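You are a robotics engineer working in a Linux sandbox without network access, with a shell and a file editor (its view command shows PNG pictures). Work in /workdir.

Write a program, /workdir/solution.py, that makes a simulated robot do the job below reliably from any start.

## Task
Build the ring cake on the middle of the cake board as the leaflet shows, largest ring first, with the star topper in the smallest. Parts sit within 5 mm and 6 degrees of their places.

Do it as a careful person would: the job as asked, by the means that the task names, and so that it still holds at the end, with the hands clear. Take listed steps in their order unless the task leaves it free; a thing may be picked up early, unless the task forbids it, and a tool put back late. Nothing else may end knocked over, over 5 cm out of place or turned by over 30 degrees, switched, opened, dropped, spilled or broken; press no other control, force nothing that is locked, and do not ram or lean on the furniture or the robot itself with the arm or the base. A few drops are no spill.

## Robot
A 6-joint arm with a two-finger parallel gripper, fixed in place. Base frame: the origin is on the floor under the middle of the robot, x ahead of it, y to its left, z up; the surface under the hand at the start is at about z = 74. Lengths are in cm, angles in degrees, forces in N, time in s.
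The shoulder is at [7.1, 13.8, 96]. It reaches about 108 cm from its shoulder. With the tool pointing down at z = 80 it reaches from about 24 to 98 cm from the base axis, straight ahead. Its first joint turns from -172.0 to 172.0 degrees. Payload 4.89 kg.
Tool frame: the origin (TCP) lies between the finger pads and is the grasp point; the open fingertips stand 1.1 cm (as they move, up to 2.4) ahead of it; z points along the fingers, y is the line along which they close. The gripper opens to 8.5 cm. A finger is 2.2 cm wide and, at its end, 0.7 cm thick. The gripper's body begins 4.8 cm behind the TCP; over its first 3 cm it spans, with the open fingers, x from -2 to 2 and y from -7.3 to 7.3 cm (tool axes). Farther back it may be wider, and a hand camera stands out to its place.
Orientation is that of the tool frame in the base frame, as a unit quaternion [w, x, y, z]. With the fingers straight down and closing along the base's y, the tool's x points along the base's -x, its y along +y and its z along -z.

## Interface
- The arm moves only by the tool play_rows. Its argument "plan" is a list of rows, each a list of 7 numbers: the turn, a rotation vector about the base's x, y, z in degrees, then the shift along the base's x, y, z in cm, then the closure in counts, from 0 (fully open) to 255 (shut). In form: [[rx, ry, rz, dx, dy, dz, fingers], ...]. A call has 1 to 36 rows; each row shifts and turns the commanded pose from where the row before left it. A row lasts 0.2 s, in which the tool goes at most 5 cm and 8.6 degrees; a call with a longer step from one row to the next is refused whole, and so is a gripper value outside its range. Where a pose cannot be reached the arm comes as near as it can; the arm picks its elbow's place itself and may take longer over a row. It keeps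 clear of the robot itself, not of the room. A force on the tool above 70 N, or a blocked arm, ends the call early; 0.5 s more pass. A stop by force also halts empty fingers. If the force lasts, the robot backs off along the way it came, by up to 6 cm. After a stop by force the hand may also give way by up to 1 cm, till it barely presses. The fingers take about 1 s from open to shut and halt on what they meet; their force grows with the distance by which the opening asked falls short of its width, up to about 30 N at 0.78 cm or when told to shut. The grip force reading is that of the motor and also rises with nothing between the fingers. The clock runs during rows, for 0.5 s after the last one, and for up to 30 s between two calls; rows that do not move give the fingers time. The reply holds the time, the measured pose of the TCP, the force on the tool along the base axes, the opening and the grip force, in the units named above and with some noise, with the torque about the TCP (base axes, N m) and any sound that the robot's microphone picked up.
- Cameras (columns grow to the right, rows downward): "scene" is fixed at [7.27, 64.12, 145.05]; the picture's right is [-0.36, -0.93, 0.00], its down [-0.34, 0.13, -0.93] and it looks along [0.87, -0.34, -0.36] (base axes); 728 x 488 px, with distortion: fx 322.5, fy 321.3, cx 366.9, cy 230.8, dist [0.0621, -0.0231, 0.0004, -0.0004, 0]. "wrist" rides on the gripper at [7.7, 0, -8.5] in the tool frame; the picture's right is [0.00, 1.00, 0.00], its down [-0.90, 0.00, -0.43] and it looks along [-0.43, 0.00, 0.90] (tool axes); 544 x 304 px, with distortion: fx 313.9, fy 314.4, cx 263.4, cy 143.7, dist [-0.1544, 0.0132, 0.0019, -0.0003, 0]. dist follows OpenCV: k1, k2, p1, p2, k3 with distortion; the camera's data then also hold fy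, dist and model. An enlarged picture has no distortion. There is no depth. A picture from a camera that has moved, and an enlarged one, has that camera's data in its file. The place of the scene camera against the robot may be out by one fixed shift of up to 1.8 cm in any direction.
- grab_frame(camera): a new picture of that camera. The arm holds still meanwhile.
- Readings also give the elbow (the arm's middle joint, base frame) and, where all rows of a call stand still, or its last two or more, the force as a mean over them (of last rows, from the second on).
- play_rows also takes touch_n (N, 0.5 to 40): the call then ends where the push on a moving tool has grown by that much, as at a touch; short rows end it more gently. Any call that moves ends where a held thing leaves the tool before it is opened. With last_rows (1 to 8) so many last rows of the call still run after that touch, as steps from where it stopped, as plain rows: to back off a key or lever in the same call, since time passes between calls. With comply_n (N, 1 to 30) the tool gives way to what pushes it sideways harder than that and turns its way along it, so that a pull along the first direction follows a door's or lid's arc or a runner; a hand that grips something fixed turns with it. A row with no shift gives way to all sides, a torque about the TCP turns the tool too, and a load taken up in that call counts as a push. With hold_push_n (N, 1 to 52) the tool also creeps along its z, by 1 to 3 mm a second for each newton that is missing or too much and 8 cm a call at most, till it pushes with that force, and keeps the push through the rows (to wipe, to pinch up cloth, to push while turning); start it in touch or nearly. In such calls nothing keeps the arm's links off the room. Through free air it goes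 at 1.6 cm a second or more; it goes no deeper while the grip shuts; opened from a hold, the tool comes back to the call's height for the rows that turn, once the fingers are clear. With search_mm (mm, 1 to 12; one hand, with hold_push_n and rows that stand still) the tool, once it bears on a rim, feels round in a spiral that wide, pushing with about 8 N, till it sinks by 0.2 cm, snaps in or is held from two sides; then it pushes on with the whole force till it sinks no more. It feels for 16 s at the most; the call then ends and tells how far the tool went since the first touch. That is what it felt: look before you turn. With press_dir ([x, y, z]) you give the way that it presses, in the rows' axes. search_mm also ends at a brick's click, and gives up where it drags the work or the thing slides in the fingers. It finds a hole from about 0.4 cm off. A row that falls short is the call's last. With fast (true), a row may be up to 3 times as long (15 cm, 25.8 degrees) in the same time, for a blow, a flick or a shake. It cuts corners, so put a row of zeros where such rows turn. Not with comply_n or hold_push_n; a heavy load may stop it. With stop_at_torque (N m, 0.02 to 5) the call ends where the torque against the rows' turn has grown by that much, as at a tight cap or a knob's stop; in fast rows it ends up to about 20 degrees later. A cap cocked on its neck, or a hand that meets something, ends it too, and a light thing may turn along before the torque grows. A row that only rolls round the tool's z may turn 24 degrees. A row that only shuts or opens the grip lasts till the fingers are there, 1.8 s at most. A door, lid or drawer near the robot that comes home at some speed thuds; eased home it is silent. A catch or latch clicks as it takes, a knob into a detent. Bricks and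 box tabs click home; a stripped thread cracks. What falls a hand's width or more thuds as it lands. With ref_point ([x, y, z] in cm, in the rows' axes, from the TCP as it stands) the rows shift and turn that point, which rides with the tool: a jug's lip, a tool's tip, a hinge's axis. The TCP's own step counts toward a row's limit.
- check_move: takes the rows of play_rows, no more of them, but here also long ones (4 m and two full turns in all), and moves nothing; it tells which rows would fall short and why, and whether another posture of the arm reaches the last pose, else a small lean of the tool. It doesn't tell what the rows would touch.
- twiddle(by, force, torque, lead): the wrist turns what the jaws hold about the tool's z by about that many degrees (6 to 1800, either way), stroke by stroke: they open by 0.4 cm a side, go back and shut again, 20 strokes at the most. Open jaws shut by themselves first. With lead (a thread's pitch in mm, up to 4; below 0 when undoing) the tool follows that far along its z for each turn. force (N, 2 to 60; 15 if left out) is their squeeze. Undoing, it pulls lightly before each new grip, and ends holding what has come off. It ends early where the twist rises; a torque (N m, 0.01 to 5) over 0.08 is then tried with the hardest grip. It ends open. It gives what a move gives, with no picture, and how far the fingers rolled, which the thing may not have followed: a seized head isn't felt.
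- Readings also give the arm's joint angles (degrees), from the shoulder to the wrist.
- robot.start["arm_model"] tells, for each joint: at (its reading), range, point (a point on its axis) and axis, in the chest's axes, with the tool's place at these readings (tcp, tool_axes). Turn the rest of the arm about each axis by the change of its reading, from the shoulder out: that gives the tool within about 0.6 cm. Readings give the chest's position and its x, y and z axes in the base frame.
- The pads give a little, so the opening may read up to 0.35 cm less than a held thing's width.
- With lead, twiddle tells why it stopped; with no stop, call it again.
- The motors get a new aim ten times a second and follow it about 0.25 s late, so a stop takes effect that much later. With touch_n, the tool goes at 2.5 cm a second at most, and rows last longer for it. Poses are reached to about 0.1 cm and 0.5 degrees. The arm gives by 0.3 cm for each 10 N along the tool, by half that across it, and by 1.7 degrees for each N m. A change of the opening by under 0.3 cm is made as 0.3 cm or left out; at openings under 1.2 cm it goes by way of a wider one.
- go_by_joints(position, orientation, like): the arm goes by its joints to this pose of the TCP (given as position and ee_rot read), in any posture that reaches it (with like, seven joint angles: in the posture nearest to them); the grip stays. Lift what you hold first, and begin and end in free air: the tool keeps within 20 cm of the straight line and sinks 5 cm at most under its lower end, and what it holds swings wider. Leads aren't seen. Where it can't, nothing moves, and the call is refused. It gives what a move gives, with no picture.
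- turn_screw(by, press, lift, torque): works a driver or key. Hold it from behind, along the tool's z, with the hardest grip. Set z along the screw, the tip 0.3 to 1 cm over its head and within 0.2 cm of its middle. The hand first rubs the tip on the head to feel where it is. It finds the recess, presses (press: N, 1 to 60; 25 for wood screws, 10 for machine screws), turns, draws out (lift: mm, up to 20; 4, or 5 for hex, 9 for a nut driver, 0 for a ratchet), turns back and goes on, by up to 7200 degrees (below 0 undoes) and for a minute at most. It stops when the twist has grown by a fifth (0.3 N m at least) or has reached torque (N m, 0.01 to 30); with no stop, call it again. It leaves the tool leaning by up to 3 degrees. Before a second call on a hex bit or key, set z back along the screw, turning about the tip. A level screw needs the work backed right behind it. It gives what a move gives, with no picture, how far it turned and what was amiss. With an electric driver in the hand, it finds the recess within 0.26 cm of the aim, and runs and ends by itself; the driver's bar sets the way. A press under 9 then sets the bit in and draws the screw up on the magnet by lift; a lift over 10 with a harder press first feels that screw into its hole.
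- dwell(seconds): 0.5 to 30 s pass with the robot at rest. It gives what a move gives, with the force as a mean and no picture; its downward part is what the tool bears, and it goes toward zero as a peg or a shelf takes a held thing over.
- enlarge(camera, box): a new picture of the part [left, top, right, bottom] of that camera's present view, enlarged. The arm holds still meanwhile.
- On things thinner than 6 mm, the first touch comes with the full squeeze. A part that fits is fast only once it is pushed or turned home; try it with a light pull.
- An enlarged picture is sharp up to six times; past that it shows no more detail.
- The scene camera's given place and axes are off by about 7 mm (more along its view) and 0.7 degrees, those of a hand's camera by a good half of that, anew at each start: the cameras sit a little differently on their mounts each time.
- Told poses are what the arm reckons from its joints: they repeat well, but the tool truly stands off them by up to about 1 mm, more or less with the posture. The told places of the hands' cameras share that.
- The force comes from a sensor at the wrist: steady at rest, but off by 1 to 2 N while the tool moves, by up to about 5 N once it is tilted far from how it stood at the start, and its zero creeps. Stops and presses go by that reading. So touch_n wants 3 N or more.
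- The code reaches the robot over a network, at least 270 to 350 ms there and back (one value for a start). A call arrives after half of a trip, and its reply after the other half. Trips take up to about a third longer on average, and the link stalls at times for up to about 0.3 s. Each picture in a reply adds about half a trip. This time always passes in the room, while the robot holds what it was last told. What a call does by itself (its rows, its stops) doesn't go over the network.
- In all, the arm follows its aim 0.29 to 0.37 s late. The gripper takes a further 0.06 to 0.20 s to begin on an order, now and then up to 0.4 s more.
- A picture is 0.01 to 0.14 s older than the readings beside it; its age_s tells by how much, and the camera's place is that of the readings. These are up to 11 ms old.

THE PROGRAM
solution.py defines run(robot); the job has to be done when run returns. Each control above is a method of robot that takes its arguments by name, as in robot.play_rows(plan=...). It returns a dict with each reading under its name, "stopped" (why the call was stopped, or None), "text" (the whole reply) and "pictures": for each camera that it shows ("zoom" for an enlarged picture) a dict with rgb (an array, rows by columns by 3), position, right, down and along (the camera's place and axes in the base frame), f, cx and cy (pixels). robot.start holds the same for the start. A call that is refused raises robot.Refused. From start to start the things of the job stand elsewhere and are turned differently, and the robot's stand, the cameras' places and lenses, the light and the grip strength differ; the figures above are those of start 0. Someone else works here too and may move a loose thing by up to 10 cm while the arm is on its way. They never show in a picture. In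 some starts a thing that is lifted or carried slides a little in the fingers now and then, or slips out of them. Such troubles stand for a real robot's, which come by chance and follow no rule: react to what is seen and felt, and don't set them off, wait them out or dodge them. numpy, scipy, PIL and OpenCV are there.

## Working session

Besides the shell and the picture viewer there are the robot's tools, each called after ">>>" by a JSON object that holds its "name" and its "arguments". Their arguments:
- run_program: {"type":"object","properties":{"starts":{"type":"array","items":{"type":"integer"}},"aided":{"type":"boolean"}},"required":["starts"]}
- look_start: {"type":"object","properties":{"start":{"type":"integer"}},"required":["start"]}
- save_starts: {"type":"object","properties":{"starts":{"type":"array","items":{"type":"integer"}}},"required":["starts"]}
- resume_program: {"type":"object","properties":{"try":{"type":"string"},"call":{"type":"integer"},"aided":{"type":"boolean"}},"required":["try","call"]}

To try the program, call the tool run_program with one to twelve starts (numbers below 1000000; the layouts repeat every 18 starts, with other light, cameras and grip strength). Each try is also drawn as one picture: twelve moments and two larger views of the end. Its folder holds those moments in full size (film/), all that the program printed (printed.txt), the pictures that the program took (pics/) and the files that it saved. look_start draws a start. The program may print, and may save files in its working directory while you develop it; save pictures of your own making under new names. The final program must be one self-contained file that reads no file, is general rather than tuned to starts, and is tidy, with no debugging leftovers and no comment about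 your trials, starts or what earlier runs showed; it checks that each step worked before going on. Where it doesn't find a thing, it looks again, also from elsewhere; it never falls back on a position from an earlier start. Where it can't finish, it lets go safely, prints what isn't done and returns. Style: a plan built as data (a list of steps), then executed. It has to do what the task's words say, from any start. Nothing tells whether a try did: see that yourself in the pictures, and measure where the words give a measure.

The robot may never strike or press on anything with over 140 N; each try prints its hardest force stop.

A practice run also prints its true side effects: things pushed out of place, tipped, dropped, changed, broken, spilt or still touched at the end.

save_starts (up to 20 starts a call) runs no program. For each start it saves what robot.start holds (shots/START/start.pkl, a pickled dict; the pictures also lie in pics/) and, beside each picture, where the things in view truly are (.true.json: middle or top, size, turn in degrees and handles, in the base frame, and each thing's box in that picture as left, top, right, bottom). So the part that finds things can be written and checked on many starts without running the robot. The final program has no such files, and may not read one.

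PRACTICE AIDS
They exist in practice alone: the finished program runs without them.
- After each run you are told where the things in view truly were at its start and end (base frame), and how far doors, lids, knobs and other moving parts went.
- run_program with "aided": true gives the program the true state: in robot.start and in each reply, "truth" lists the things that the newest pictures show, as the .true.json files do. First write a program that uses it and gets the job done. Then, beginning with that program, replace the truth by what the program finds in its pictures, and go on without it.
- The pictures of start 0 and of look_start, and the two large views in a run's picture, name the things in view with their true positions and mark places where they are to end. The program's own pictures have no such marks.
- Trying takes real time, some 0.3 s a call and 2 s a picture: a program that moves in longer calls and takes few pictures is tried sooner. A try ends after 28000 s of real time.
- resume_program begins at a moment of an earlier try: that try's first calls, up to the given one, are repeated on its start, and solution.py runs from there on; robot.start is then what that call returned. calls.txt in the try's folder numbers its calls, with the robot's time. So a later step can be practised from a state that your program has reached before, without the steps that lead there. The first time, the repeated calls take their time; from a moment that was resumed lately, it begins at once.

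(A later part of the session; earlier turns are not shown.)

```bash
cd /workdir; cat src/a_model.py src/b_vision.py
```

```text
"""Builds the ring cake: seven almond rings, largest first, and the star topper in the smallest.

Lengths are in cm, angles in degrees, forces in N, all in the robot's base frame.
"""
import collections
import contextlib
import itertools

import cv2
import numpy as np
from numpy.lib.stride_tricks import sliding_window_view
from scipy.ndimage import map_coordinates
from scipy.optimize import least_squares
from scipy.spatial.transform import Rotation

TABLE_GUESS = 74.0
WHITE_OVER_TABLE = (2.43, 2.01, 2.19)  # red, green and blue of the board against the green table
BOARD_HEIGHT = 1.2
BOARD_RADIUS = 8.23  # of the white top, inside the red rim

RING_HEIGHT = 1.5
RING_RADII = (5.6, 4.95, 4.3, 3.65, 3.0, 2.35, 1.7)  # to the middle of the wall
RING_SECTION = np.array([(0.92, -0.63), (0.95, -0.25), (0.89, 0.23), (0.68, 0.65), (0.2, 0.75),
                         (-0.59, 0.63), (-0.79, 0.11), (-0.83, -0.44), (-0.76, -0.63)])

# For each ring: the radius at which the jaws centre, its most width there, their opening, their squeeze, their most lean.
RING_GRIPS = ((5.6, 2.0, 3.6, 8, 20), (4.95, 2.0, 3.6, 7, 20), (4.3, 2.05, 3.6, 6, 20), (3.63, 2.05, 3.6, 5, 20),
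              (2.93, 2.1, 3.2, 4, 20), (2.15, 2.3, 3.15, 3, 10), (0.0, 5.35, 6.8, 1, 20))

# Parts are numbered from the largest ring up, and their frames lie in their middles.
# The topper's z runs from its peg up through its star, and its x lies in the star's plane.
TOPPER = len(RING_RADII)
TOPPER_HEIGHT = 8.0
PEG_LENGTH = 1.2
BODY_PROFILE = ((1.6, -2.8), (1.6, -1.8), (0.87, -1.2))
BODY_MIDDLE = -2.1
STAR_MIDDLE = 1.7
STAR_RADII = (2.3, 1.05)
STAR_THICKNESS = 0.4

FULL_OPENING = 8.53
UP = np.array([0.0, 0.0, 1.0])
LEVEL = Rotation.identity()
DOWN = Rotation.from_quat([0, 1, 0, 0])


class Mishap(Exception):
    """A step did not work out; a fresh look and another try may mend it."""


# ---------------------------------------------------------------- geometry

def unit(vectors):
    return vectors / np.linalg.norm(vectors, axis=-1, keepdims=True)


def flat_length(vectors):
    return np.linalg.norm(vectors[..., :2], axis=-1)


def wrap(angle):
    return (angle + 180) % 360 - 180


def bearing(vector):
    return np.degrees(np.arctan2(vector[1], vector[0]))


def about(axis, angle):
    return Rotation.from_euler(axis, angle, degrees=True)


def circle(count):
    angles = np.linspace(0, 2 * np.pi, count, endpoint=False)
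    return np.c_[np.cos(angles), np.sin(angles), 0 * angles]


class Pose:
    def __init__(self, at=(0, 0, 0), turn=LEVEL):
        self.at, self.turn = np.array(at, float), turn

    def __mul__(self, other):
        return Pose(self.apply(other.at), self.turn * other.turn)

    def inv(self):
        return Pose(-self.turn.inv().apply(self.at), self.turn.inv())

    def apply(self, points):
        return self.at + self.turn.apply(points)

    def shifted(self, shift):
        return Pose(self.at + shift, self.turn)

    def backed(self, distance):
        return self.shifted(-distance * self.axis)

    def nudged(self, change, axes):
        """Shifted along, and turned about, the given axes."""
        shift, turn = axes.apply([change[:3], change[3:6]])
        return Pose(self.at + shift, Rotation.from_rotvec(turn, degrees=True) * self.turn)

    def distance(self, other):
        return np.linalg.norm(self.at - other.at)

    @property
    def axis(self):
        return self.turn.apply(UP)

    @property
    def tilt(self):
        return np.degrees(np.arccos(min(1.0, abs(self.axis[2]))))

    @property
    def yaw(self):
        return bearing(self.turn.apply([0, 1, 0])) - 90


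def fingertip_reach(opening):
    """How far the fingertips stand ahead of the TCP."""
    return np.sqrt(5.715 ** 2 - (opening / 2 - 0.6) ** 2) - 3.19


def finger_boxes(opening):
    half, tip = opening / 2, fingertip_reach(opening)
    boxes = [(1.15, (0.0, 0.75), (3.9, 0.0)), (1.1, (0.3, 1.4), (4.5, 1.2)),
             (1.8, (0.1, 2.0), (5.6, 4.3)), (1.8, (0.1, 3.8), (7.5, 5.7))]
    return [((-x, x), side * (half + np.array(ys)), tip - np.array(zs)) for x, ys, zs in boxes for side in (-1, 1)]


def box_cloud(box, pitch):
    steps = [np.linspace(low, high, 2 + int(abs(high - low) / pitch)) for low, high in box]
    return np.array(list(itertools.product(*steps)))


def hand_cloud(opening):
    body, camera, wrist = ((-3.8, 3.8), (-7.3, 7.3), (-8, -4.8)), ((4, 10.5), (-4.5, 4.5), (-10, -6.5)), ((-5, 5), (-5, 5), (-29, -9))
    boxes = [(box, 0.6) for box in finger_boxes(opening)] + [(body, 1.3), (camera, 1.3), (wrist, 3.0)]
    return np.vstack([box_cloud(*box) for box in boxes])


def turned_cloud(profile):
    """Points on circles of the given (radius, height)."""
    return np.vstack([radius * circle(4 + int(radius * 35)) + height * UP for radius, height in profile])


def ring_cloud(radius):
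    return turned_cloud(itertools.product(radius + np.linspace(-0.85, 0.95, 10), (-0.75, 0.75)))


def topper_cloud():
    heights, radii = (-3, -2.8, 0, 2.5, 4), (0.7, 1.6, 1.6, 2.3, 0.3)
    return turned_cloud((r, z) for z in np.arange(-4, 4.1, 0.25) for r in np.arange(np.interp(z, heights, radii), 0, -0.4))


def star_pieces():
    """The star and its stem as convex pieces."""
    corners = circle(10)[:, [1, 2, 0]] * np.tile(STAR_RADII, 5)[:, None] + STAR_MIDDLE * UP
    faces = np.array([[0, -0.5, 0], [0, 0.5, 0]]) * STAR_THICKNESS
    points = [np.vstack([corners[[i - 5, i - 1, i, i + 1]] + face for face in faces]) for i in range(0, 10, 2)]
    return np.array(points + [np.vstack([0.16 * circle(4) + height * UP for height in (BODY_PROFILE[-1][1], STAR_MIDDLE)])])


BOARD_CLOUD = turned_cloud(itertools.product(np.arange(0, 8.55, 0.17), (-BOARD_HEIGHT, 0)))
CLOUDS = [ring_cloud(radius) for radius in RING_RADII] + [topper_cloud()]
SPANS = [flat_length(cloud).max() for cloud in CLOUDS]
HALF_HEIGHTS = [cloud[:, 2].max() for cloud in CLOUDS]
BODY_PIECES = np.array([np.vstack([radius * circle(32) + height * UP for radius, height in BODY_PROFILE])])
STAR_PIECES = star_pieces()


# ---------------------------------------------------------------- pictures

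def disc(radius):
    return cv2.getStructuringElement(cv2.MORPH_ELLIPSE, (2 * int(radius + 0.5) + 1,) * 2)


def sample(image, pixels, order=1):
    return map_coordinates(np.asarray(image, np.float32), [pixels[..., 1], pixels[..., 0]], order=order)


class View:
    """A picture with its camera; colours are log ratios against the board's white."""

    def __init__(self, picture, tool=None, opening=0.0, mount=np.zeros(6), white=(1.0, 1.0, 0.91)):
        self.told_axes = np.array([picture[name] for name in ("right", "down", "along")], float).T
        self.told_origin = np.array(picture["position"], float)
        self.matrix = np.array([[picture["f"], 0, picture["cx"]], [0, picture.get("fy", picture["f"]), picture["cy"]], [0, 0, 1.0]])
        self.dist = np.array(picture.get("dist", np.zeros(5)), float)
        self.colour = cv2.GaussianBlur(np.asarray(picture["rgb"], np.float32), (0, 0), 0.7) + 4
        self.tool = tool or Pose()
        self.set_mount(mount)
        self.set_white(white)
        self.clear = np.ones(self.colour.shape[:2], np.uint8)
        if tool:
            for box in finger_boxes(opening):
                corners = self.pixels(tool.apply(list(itertools.product(*box))))
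                cv2.fillConvexPoly(self.clear, cv2.convexHull(corners.astype(np.int32)), 0)
            self.clear = cv2.erode(self.clear, disc(self.matrix[0, 0] / 90))

    def set_mount(self, mount):
        """Corrects the camera's told place by a shift and a turn in the tool's axes."""
        self.origin = self.told_origin + self.tool.turn.apply(mount[:3])
        self.axes = Rotation.from_rotvec(self.tool.turn.apply(mount[3:6]), degrees=True).as_matrix() @ self.told_axes

    def set_white(self, white):
        red, self.light, blue = np.moveaxis(np.log(self.colour / np.float32(white)), 2, 0)
        self.warm, self.yellow = red - self.light, self.light - blue

    def dough(self, near):
        """Positive on almond dough, with the lines of icing closed over."""
        score = np.minimum(1.5 * (self.warm - 0.06), self.yellow - 0.3)
        return cv2.morphologyEx(score, cv2.MORPH_CLOSE, disc(0.14 * self.scale(near) + 0.5))

    def table(self):
        return np.minimum(-0.11 - self.warm, 0.35 - abs(self.yellow - 0.1))

    def gold(self):
        return np.minimum(0.5 * (self.yellow - 0.6), 0.3 * self.yellow - self.warm + 0.03)

    def chocolate(self):
        return np.minimum.reduce([0.42 - abs(self.warm - 0.33), 0.6 - self.yellow, 0.5 * (-0.95 - self.light)])

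    def pixels(self, points):
        local = (points - self.origin) @ self.axes
        x, y = np.moveaxis(local[..., :2] / np.maximum(local[..., 2:], 0.1), -1, 0)
        k1, k2, p1, p2, k3 = self.dist
        r = np.minimum(x * x + y * y, 2.2)
        gain = 1 + r * (k1 + r * (k2 + r * k3))
        u = x * gain + 2 * p1 * x * y + p2 * (r + 2 * x * x)
        v = y * gain + p1 * (r + 2 * y * y) + 2 * p2 * x * y
        return np.stack([u, v], -1) * np.diag(self.matrix)[:2] + self.matrix[:2, 2]

    def rays(self, pixels):
        """Unit rays through the pixels, in the camera's axes."""
        if not len(pixels):
            return np.zeros((0, 3))
        stop = (cv2.TERM_CRITERIA_COUNT, 20, 0)
        flat = cv2.undistortPointsIter(np.asarray(pixels, float).reshape(-1, 1, 2), self.matrix, self.dist, None, None, stop)[:, 0]
        return unit(np.c_[flat, np.ones(len(flat))])

    def scale(self, point):
        """Pixels to the cm at that point."""
        return self.matrix[0, 0] / max((point - self.origin) @ self.axes[:, 2], 5.0)

    def outline(self, score):
        """Subpixel points where score falls through zero, with their outward normals."""
        height, width = score.shape
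        found = []
        for dy, dx in ((0, 1), (1, 0)):
            a, b = score[:height - dy, :width - dx], score[dy:, dx:]
            v, u = np.nonzero((a > 0) != (b > 0))
            part = a[v, u] / (a[v, u] - b[v, u])
            found.append(np.c_[u + part * dx, v + part * dy])
        points = np.vstack(found)
        points = points[((points > 3) & (points < (width - 4, height - 4))).all(1) & (sample(self.clear, points, 0) > 0)]
        slopes = np.gradient(cv2.GaussianBlur(np.tanh(score * 8), (0, 0), 1.2))[::-1]
        return points, -unit(np.stack([sample(slope, points) for slope in slopes], 1) + 1e-9)

    def covered(self, clouds, margin):
        """The pixels that these things take up."""
        mask = np.zeros_like(self.clear)
        for cloud in clouds:
            pixels = np.round(self.pixels(cloud)).astype(int)
            u, v = pixels[((pixels >= 0) & (pixels < mask.shape[::-1])).all(1)].T
            marks = np.zeros_like(mask)
            marks[v, u] = 1
            mask |= cv2.dilate(marks, disc(margin * self.scale(cloud.mean(0))))
        return mask > 0


class Chart:
    """A square of the table top, cut into cells."""

    def __init__(self, middle, half, pitch=0.25):
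        steps = np.arange(-half, half, pitch)
        self.xy = np.stack(np.meshgrid(steps, steps, indexing="ij"), -1) + middle[:2]
        self.pitch = pitch

    def cells(self, points):
        index = np.round((points[..., :2] - self.xy[0, 0]) / self.pitch).astype(int)
        return tuple(np.moveaxis(np.clip(index, 0, len(self.xy) - 1), -1, 0))

    def mosaic(self, views, images, z):
        """The mean of the images over each cell at height z, and the number of views that show it."""
        points = np.dstack([self.xy, np.full(self.xy.shape[:2], z)])
        total = count = 0
        for view, image in zip(views, images):
            pixels = view.pixels(points)
            seen = sample(view.clear, pixels, 0)
            total, count = total + seen * sample(image, pixels), count + seen
        return total / np.maximum(count, 1), count

    def band(self, image, inner, outer):
        """The mean of the image between two radii round each cell."""
        steps = np.arange(-np.ceil(outer / self.pitch), np.ceil(outer / self.pitch) + 1) * self.pitch
        radii = np.hypot(steps, steps[:, None])
        kernel = ((radii >= inner) & (radii <= outer)).astype(np.float32)
        return cv2.filter2D(image.astype(np.float32), -1, kernel / kernel.sum(), borderType=cv2.BORDER_CONSTANT)

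    def peak(self, score, z):
        cell = np.unravel_index(score.argmax(), score.shape)
        return np.r_[self.xy[cell], z], score[cell]


def softened(gaps, scale):
    return np.sign(gaps) * scale * np.sqrt(np.log1p((gaps / scale) ** 2))


# ---------------------------------------------------------------- finding the board

def spot_board(views, chart, z, taken=0.0):
    """Finds a white disc on green, leaving out the middle that the cake has taken; None if there is none."""
    light, count = chart.mosaic(views, [np.log(view.colour[..., 2]) for view in views], z)
    warm = np.clip(chart.mosaic(views, [view.warm for view in views], z)[0], -0.4, 0.1)
    seen, top, around = count > 0, (taken, 7.7), (9.0, 10.5)

    def mean(image, radii):
        return chart.band(image * seen, *radii) / np.maximum(chart.band(seen, *radii), 0.01)

    spread = np.sqrt(abs(mean(light ** 2, top) - mean(light, top) ** 2))
    score = np.minimum(mean(light, top) - mean(light, around), 8 * (mean(warm, top) - mean(warm, around))) - 1.5 * spread
    middle, best = chart.peak(score * (chart.band(seen, *top) > 0.4) * (chart.band(seen, *around) > 0.3), z)
    return middle if best > 0.2 else None


def board_edge(view, middle, gate):
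    """Rays along the edge where the board's white top meets its red rim."""
    pitch = 0.02
    radii = BOARD_RADIUS + np.arange(-gate - 0.6, gate + 0.6, pitch)
    spokes = view.pixels(middle + circle(120)[:, None] * radii[:, None])
    span = int(np.clip(3.2 / view.scale(middle) / pitch, 8, len(radii) - 4))
    profiles = (sample(image, spokes) for image in (view.colour[..., 1], view.warm, view.yellow, view.clear))
    found = []
    for pixels, green, warm, yellow, clear in zip(spokes, *profiles):
        white = (abs(warm) < 0.1) & (abs(yellow) < 0.15) & (clear > 0.99)
        rim = (yellow < 0.25) & (clear > 0.99)
        drop = (green[:-span] - green[span:]) / (green[:-span] + 6) * white[:-span] * rim[span:]
        start = drop.argmax()
        if drop[start] > 0.25:
            fall = np.maximum(-np.diff(green[start:start + span + 1]), 0) ** 2
            found.append(np.average((pixels[start:start + span] + pixels[start + 1:start + span + 1]) / 2, 0, fall))
    return view.rays(found)


def board_gaps(view, rays, middle):
    rays = rays @ view.axes.T
    hits = view.origin + rays * ((middle[2] - view.origin[2]) / rays[:, 2:])
    return np.linalg.norm(hits - middle, axis=1) - BOARD_RADIUS


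def fit_board(views, guess, gate=2.0):
    """The middle of the board's top and each view's rays along its edge; the middle is None if it isn't there."""
    middle = np.array(guess, float)
    for reach in (gate, 0.6):
        edges = [board_edge(view, middle, reach) for view in views]
        if sum(map(len, edges)) < 25:
            return None, edges
        fit = least_squares(lambda xy: np.concatenate([board_gaps(view, rays, np.r_[xy, guess[2]]) for view, rays in zip(views, edges)]),
                            middle[:2], loss="cauchy", f_scale=reach / 8)
        middle[:2] = fit.x
    return middle if (abs(fit.fun) < 0.3).sum() >= 25 else None, edges


def fit_mount(views, board):
    """How the wrist camera sits on its mount, from the board's edge in several views; None if they disagree."""
    edges = [fit_board([view], board)[1][0] for view in views]

    def residuals(q):
        for view in views:
            view.set_mount(q)
        gaps = [board_gaps(view, rays, np.r_[q[6:8], board[2]]) - q[8] / view.scale(board) for view, rays in zip(views, edges)]
        return np.concatenate(gaps + [0.03 * q[:6]])

    fit = least_squares(residuals, np.r_[np.zeros(6), board[:2], 0], loss="soft_l1", f_scale=0.03)
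    agree = np.percentile(abs(fit.fun), 85) < 0.1 and sum(len(rays) > 40 for rays in edges) >= 4
    return fit.x[:6] if agree else None


# ---------------------------------------------------------------- finding the rings

STATIONS = circle(60)


def ring_gaps(origin, rays, ring, size):
    """How far each ray passes outside a ring's dough, and at which of its stations."""
    frame, radius = ring.turn.as_matrix(), RING_RADII[size]
    start, rays = (origin - ring.at) @ frame, rays @ frame
    core = radius * STATIONS - start
    square = (core ** 2).sum(1) - (rays @ core.T) ** 2
    station = square.argmin(1)
    a, b, c = (square[np.arange(len(rays)), (station + step) % len(STATIONS)] for step in (-1, 0, 1))
    angle = (station + (a - c) / (2 * (a + c - 2 * b) + 1e-12)) * 2 * np.pi / len(STATIONS)
    spoke = np.c_[np.cos(angle), np.sin(angle), 0 * angle]
    core = radius * spoke - start
    miss = rays * (rays * core).sum(1, keepdims=True) - core
    miss = np.c_[(miss * spoke).sum(1), miss[:, 2]]
    length = np.linalg.norm(miss, axis=1) + 1e-9
    return length - (miss @ RING_SECTION.T).max(1) / length, station


def fit_ring(views, size, others, guess, play, axes, gate, squashed):
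    """Fits a ring to the dough's outline, leaving out that of the other rings; tells how much of its round was seen.

    A held ring is squashed a little along the line on which the fingers close.
    """
    edges = []
    for view in views:
        points, normals = view.outline(view.dough(guess.at))
        rays, outside = (view.rays(points + step * view.scale(guess.at) * normals) @ view.axes.T for step in (0, 0.1))
        keep = np.linalg.norm(np.cross(rays, guess.at - view.origin), axis=1) < RING_RADII[size] + 1.5 + gate
        for other_size, other in others.items():
            keep[keep] = abs(ring_gaps(view.origin, rays[keep], other, other_size)[0]) > 0.12
        stride = 1 + keep.sum() * len(views) // 1000
        edges.append((view, rays[keep][::stride], outside[keep][::stride]))

    def gaps(q, view, rays):
        across = view.tool.turn.apply([0, 1, 0])
        unsquash = np.eye(3) + squashed * (0.03 + q[7]) * np.outer(across, across)
        origin = view.tool.at + unsquash @ (view.origin - view.tool.at)
        lengths, stations = ring_gaps(origin, unit(rays @ unsquash), guess.nudged(q, axes), size)
        return lengths - q[6], stations

    def residuals(q):
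        lengths = np.concatenate([gaps(q, *edge)[0] for edge in chosen])
        return np.r_[softened(lengths, reach / 3) * 137 / len(lengths) ** 0.5, q / (*play[:5], 0.1, 0.05, 0.03)]

    q = np.zeros(8)
    for reach in (gate, gate / 2, 0.25, 0.15):
        chosen = []
        for view, rays, outside in edges:
            gap = gaps(q, view, rays)[0]
            chosen.append((view, rays[(abs(gap) < reach) & (gaps(q, view, outside)[0] - gap > 0.06)]))
        if sum(len(rays) for _, rays in chosen) < 25:
            return guess, 0.0
        q = least_squares(residuals, q, x_scale=[1, 1, 1, 10, 10, 1, 1, 0.2], max_nfev=12, ftol=1e-3).x
    arcs = {arc for edge in chosen for gap, stations in [gaps(q, *edge)] for arc in stations[abs(gap) < 0.1] // 2}
    return guess.nudged(q, axes), 2 * len(arcs) / len(STATIONS)


def spot_rings(views, chart, z, sizes):
    """Finds the rings of these sizes that lie flat, with their middles at height z."""
    dough = chart.mosaic(views, [view.dough(np.r_[chart.xy.mean((0, 1)), z]) > 0 for view in views], z)[0]
    bare = chart.mosaic(views, [view.warm < 0.06 for view in views], z)[0]
    scores = {}
    for size in sizes:
        radius = RING_RADII[size]
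        hole, around = chart.band(bare, radius - 1.8, radius - 1.2), chart.band(bare, radius + 1.3, radius + 1.8)
        scores[size] = chart.band(dough, radius - 0.6, radius + 0.7) + 0.5 * (hole + around) - 1
    found = {}
    while scores:
        size = max(scores, key=lambda size: scores[size].max())
        middle, score = chart.peak(scores.pop(size), z)
        if score > 0.5:
            found[size] = Pose(middle)
            for other in scores.values():
                other[flat_length(chart.xy - middle[:2]) < RING_RADII[size]] = 0
    return found


# ---------------------------------------------------------------- finding the topper

def spot_topper(views, chart, z):
    """Finds a gold star over a chocolate body, with the middle at height z; None if there is none."""
    body = chart.mosaic(views, [view.chocolate() > 0.12 for view in views], z + BODY_MIDDLE)[0]
    star = chart.mosaic(views, [cv2.dilate(view.gold(), disc(2)) > 0 for view in views], z + STAR_MIDDLE)[0]
    middle, score = chart.peak(chart.band(body, 0, 1.2) * chart.band(star, 0, 0.4), z)
    return middle if score > 0.25 else None


def fit_topper(views, guess, play, axes, gate):
    """Fits the topper to the outlines of its body and its star; tells how much of them it explains."""
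    directions = circle(32)[:, :2].T
    edges = []
    for view in views:
        for score, pieces in ((view.chocolate(), BODY_PIECES), (view.gold(), STAR_PIECES)):
            middle = guess.apply(pieces[0].mean(0))
            scale = view.scale(middle)
            points, normals = view.outline(cv2.morphologyEx(score, cv2.MORPH_OPEN, disc(0.05 * scale)))
            keep = np.linalg.norm(points - view.pixels(middle), axis=1) < (2.8 + gate) * scale
            if pieces is BODY_PIECES:
                keep &= sample(cv2.dilate(view.gold(), disc(0.15 * scale)), points) < 0
            keep = np.flatnonzero(keep)[::1 + keep.sum() // 300]
            edges.append((view, pieces, scale, points[keep] @ directions, normals[keep] @ directions))

    def gaps(q, view, pieces, scale, reaches, facings):
        """How far each point lies outside the pieces, and which way the nearest side faces."""
        corners = view.pixels(guess.nudged(q, axes).apply(pieces.reshape(-1, 3)))
        beyond = (reaches[:, None] - (corners @ directions).reshape(*pieces.shape[:2], -1).max(1)) / scale
        beyond = beyond[np.arange(len(beyond)), beyond.max(2).argmin(1)]
        return beyond.max(1), beyond.argmax(1)

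    def matched(q, edge, reach):
        gap, side = gaps(q, *edge)
        good = (abs(gap) < reach) & (edge[4][np.arange(len(side)), side] > (0.85 if edge[1] is BODY_PIECES else 0))
        return (*edge[:3], edge[3][good], edge[4][good])

    def residuals(q):
        lengths = np.concatenate([gaps(q, *edge)[0] for edge in chosen])
        return np.r_[softened(lengths, reach / 3) * 100 / len(lengths) ** 0.5, q / play]

    q = np.zeros(6)
    for reach in (gate, gate / 2, 0.25, 0.15):
        chosen = [matched(q, edge, reach) for edge in edges]
        if sum(len(edge[3]) for edge in chosen) < 25:
            return guess, 0.0
        q = least_squares(residuals, q, x_scale=[1, 1, 1, 10, 10, 20], max_nfev=15, ftol=1e-3).x
    chosen = [matched(q, edge, 0.12) for edge in edges]
    body = np.mean([len(set(gaps(q, *edge)[1])) / 32 for edge in chosen[::2]])
    star = sum(len(edge[3]) for edge in chosen[1::2]) / (25 + sum(len(edge[3]) for edge in edges[1::2]))
    return guess.nudged(q, axes), np.sqrt(body * star)


# ---------------------------------------------------------------- finding a part that lies in any way

def tumbles(tilts, rolls):
    return [about("z", yaw) * about("x", tilt) * about("z", roll)
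            for tilt in tilts for yaw in range(0, 360, 20 if tilt else 360) for roll in rolls]


def ring_marks(views, size, place, known):
    """Points of a ring, with images that favour dough which no known thing accounts for."""
    images = []
    for view in views:
        dough = cv2.erode(view.dough(place), disc(0.3 * view.scale(place))) > 0
        images.append(np.where(dough, ~view.covered(known, 0.2), -2.0))
    return [(RING_RADII[size] * circle(20), images)]


def topper_marks(views, place):
    """Points of the topper's body and of its star, with images of their colours."""
    body = 0.8 * circle(5) + BODY_MIDDLE * UP
    star = 1.3 * circle(5)[:, [1, 2, 0]] + STAR_MIDDLE * UP
    return [(body, [view.chocolate() > 0.08 for view in views]),
            (star, [cv2.dilate(view.gold(), disc(0.15 * view.scale(place))) > 0 for view in views])]


def spot_tumbled(views, marks, turns, chart, z):
    """The few poses over the chart, from height z up, in which the marks fall best on their images."""
    cells = np.stack([np.dstack([chart.xy, np.full(chart.xy.shape[:2], height)]) for height in np.arange(z, z + 18, chart.pitch)], 2)
    margin, spaces = int(6 / chart.pitch), []
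    for points, images in marks:
        space = np.mean([sample(image * view.clear, view.pixels(cells)) for view, image in zip(views, images)], 0)
        spaces.append((points, sliding_window_view(np.pad(space, margin, constant_values=-1), space.shape)))
    found = []
    for turn in turns:
        score = sum(space[tuple(step)] for points, space in spaces for step in np.round(turn.apply(points) / chart.pitch).astype(int) + margin)
        found.append((score.max(), Pose(cells.reshape(-1, 3)[score.argmax()], turn)))
    return [pose for _, pose in sorted(found, key=lambda entry: -entry[0])[:5]]


# ---------------------------------------------------------------- the rest of the table

def table_front(views, chart, z, heading):
    """The direction straight across the table's front edge, near the given heading."""
    green, count = chart.mosaic(views, [view.table() > 0 for view in views], z)
    top = cv2.morphologyEx((green > 0.5).astype(np.uint8), cv2.MORPH_OPEN, disc(2))
    edge = chart.xy[(top > 0) & (cv2.dilate(((top == 0) & (count > 0)).astype(np.uint8), disc(1)) > 0)]

    def straightness(angle):
        across = edge @ about("z", angle).apply([1, 0, 0])[:2]
        return np.histogram(across, np.arange(across.min(), np.median(across), 0.5))[0].max(initial=0)

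    return max(heading + np.arange(-35, 35, 0.5), key=straightness)


def clutter_heights(views, chart, z, known):
    """How high unknown things may stand on each cell: up to where some view sees bare table behind them; 0 off the table."""
    free = [(cv2.erode(view.table(), disc(1)) > 0) | view.covered(known, 0.6) for view in views]
    green = chart.mosaic(views, [view.table() > 0 for view in views], z)[0] > 0.5
    green = cv2.morphologyEx(green.astype(np.uint8), cv2.MORPH_OPEN, disc(2 / chart.pitch))
    cells = cv2.fillConvexPoly(np.zeros_like(green), cv2.convexHull(cv2.findNonZero(green)), 1) > 0
    heights = np.float32(z * cells)
    levels = np.r_[0.5:8:0.75, 8:29:2]
    for level, above in zip(levels, levels[1:]):
        for view, mask in zip(views, free):
            points = np.c_[chart.xy[cells], np.full(cells.sum(), z + level)]
            cells[cells] = sample(mask * view.clear, view.pixels(points), 0) == 0
        heights[cells] = z + above
    return cv2.morphologyEx(heights, cv2.MORPH_OPEN, disc(0.5 / chart.pitch))
```

```bash
cd /workdir; cat src/c_arm.py
```

```text
# ---------------------------------------------------------------- the arm

class Arm:
    """Moves the tool and the fingers, and keeps the latest readings."""

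    def __init__(self, robot):
        self.robot = robot
        self.shoulder = np.add(robot.start["chest position"], robot.start["arm_model"]["point"][0])
        self.asked = FULL_OPENING
        self.read(robot.start)
        camera = robot.start["pictures"]["wrist"]
        self.camera_at, self.camera_along = self.pose.inv().apply(camera["position"]), self.pose.turn.inv().apply(camera["along"])

    def read(self, reply):
        self.pose = Pose(reply["position"], Rotation.from_quat(np.roll(reply["ee_rot"], -1)))
        self.opening, self.squeeze = reply["opening"], reply["grasp_force"]

    def slack(self, pose):
        """How much reach the arm has to spare at this pose."""
        wrist = pose.backed(24.2).at - self.shoulder
        ahead = np.sqrt(max(wrist[:2] @ wrist[:2] - 13.4 ** 2, 0)) - 10
        return 82 - np.hypot(ahead, wrist[2])

    def within_reach(self, pose):
        inward = unit((self.shoulder - pose.at) * (1, 1, 0))
        for _ in range(100):
            if self.slack(pose) > 0.7:
                break
            pose = pose.shifted(0.5 * inward)
        return pose

    def swing(self, pose):
        """How far the hand is turned from the way that the arm points."""
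        return wrap(pose.yaw - bearing(pose.at - self.shoulder))

    def strain(self, pose):
        """How ill a pose suits the arm; infinite if it is out of the question."""
        swing, slack = abs(self.swing(pose)), min(self.slack(pose), self.slack(pose.backed(3.0)), self.slack(pose.shifted(3.0 * UP)))
        sideways = abs(pose.axis @ np.cross(UP, unit(pose.at - self.shoulder)))
        if swing > 145 or slack < 0.8 or sideways > 0.8:
            return np.inf
        return (swing / 100) ** 2 + pose.tilt / 5 + max(0, 3 - slack) / 2

    def viewpoint(self, point, turn, slope, distance):
        """The pose in which the wrist camera looks down on a point at that slope, turned that far from the arm's way."""
        lean = slope - np.degrees(np.arcsin(self.camera_along[2]))
        tool = Pose(point, about("z", bearing(point - self.shoulder) + turn) * DOWN * about("y", lean))
        return tool * Pose(-self.camera_at - distance * self.camera_along)

    def between(self, start, goal, pace, turning=7.0):
        """Poses in even steps from start to goal; the hand never turns through the wrist's stop."""
        yaws = np.array([bearing(pose.at - self.shoulder) + self.swing(pose) for pose in (start, goal)])
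        leans = [about("z", -yaw) * pose.turn for yaw, pose in zip(yaws, (start, goal))]
        spin, bend = yaws[1] - yaws[0], (leans[1] * leans[0].inv()).as_rotvec()
        count = int(max(start.distance(goal) / pace, (abs(spin) + np.degrees(np.linalg.norm(bend))) / turning)) + 1
        return [Pose(start.at + part * (goal.at - start.at), about("z", yaws[0] + part * spin) * Rotation.from_rotvec(part * bend) * leans[0])
                for part in np.linspace(0, 1, count + 1)]

    def row(self, turn=(0, 0, 0), shift=(0, 0, 0)):
        return [float(value) for value in (*turn, *shift, np.clip(255 * (1 - self.asked / FULL_OPENING), 0, 255))]

    def play(self, rows, **guard):
        """Plays the rows; tells whether a touch ended them."""
        for first in range(0, len(rows), 36):
            reply = self.robot.play_rows(plan=rows[first:first + 36], **guard)
            self.read(reply)
            if reply["stopped"]:
                if guard and "as much as was asked" in reply["stopped"]:
                    return True
                raise Mishap(reply["stopped"])
        return False

    def follow(self, path, pace=3.0, **guard):
        """Goes through the poses, resting a moment at sharp corners."""
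        rows, last, way = [], self.pose, np.zeros(3)
        for goal in path:
            if last.distance(goal) > 0.02:
                before, way = way, unit(goal.at - last.at)
                rows += [self.row()] * int(before.any() and before @ way < 0.7)
            steps = self.between(last, goal, pace)
            for a, b in zip(steps, steps[1:]):
                turn = (b.turn * a.turn.inv()).as_rotvec(degrees=True)
                rows.append(self.row(turn.round(4), b.at - a.at))
            last = goal
        return self.play(rows, **guard)

    def shift(self, shift, pace=1.0):
        self.follow([self.pose.shifted(shift)], pace)

    def feel(self, shift, pace=0.12):
        """Moves slowly until something is touched; tells whether it was."""
        return self.follow([self.pose.shifted(shift)], pace, touch_n=3.0)

    def set_opening(self, opening):
        self.asked = min(opening, FULL_OPENING)
        for _ in range(2):
            reply = self.robot.play_rows(plan=[self.row()])
            self.read(reply)
            if not reply["stopped"]:
                return

    def pinch(self, width, force):
        """Creeps up on a soft thing of at most that width, and squeezes only once it is touched.

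        The fingers can't move by less than a stroke, so each fine step is made as a stroke out and a longer one in.
        """
        aim = width
        while True:
            self.set_opening(aim + 0.36)
            self.set_opening(aim)
            if self.squeeze > 1.1:
                break
            aim -= 0.025 if self.squeeze > 0.4 else 0.05
            if aim < width - 0.8:
                raise Mishap("the fingers found nothing to hold")
        for _ in range(3):
            if self.squeeze < force:
                self.set_opening(self.asked - 0.31)

    def clamp(self):
        for opening in (2.0, 1.3, 0.0):
            self.set_opening(opening)

    def holds(self):
        return self.squeeze > 0.4 and self.opening > 0.2
```

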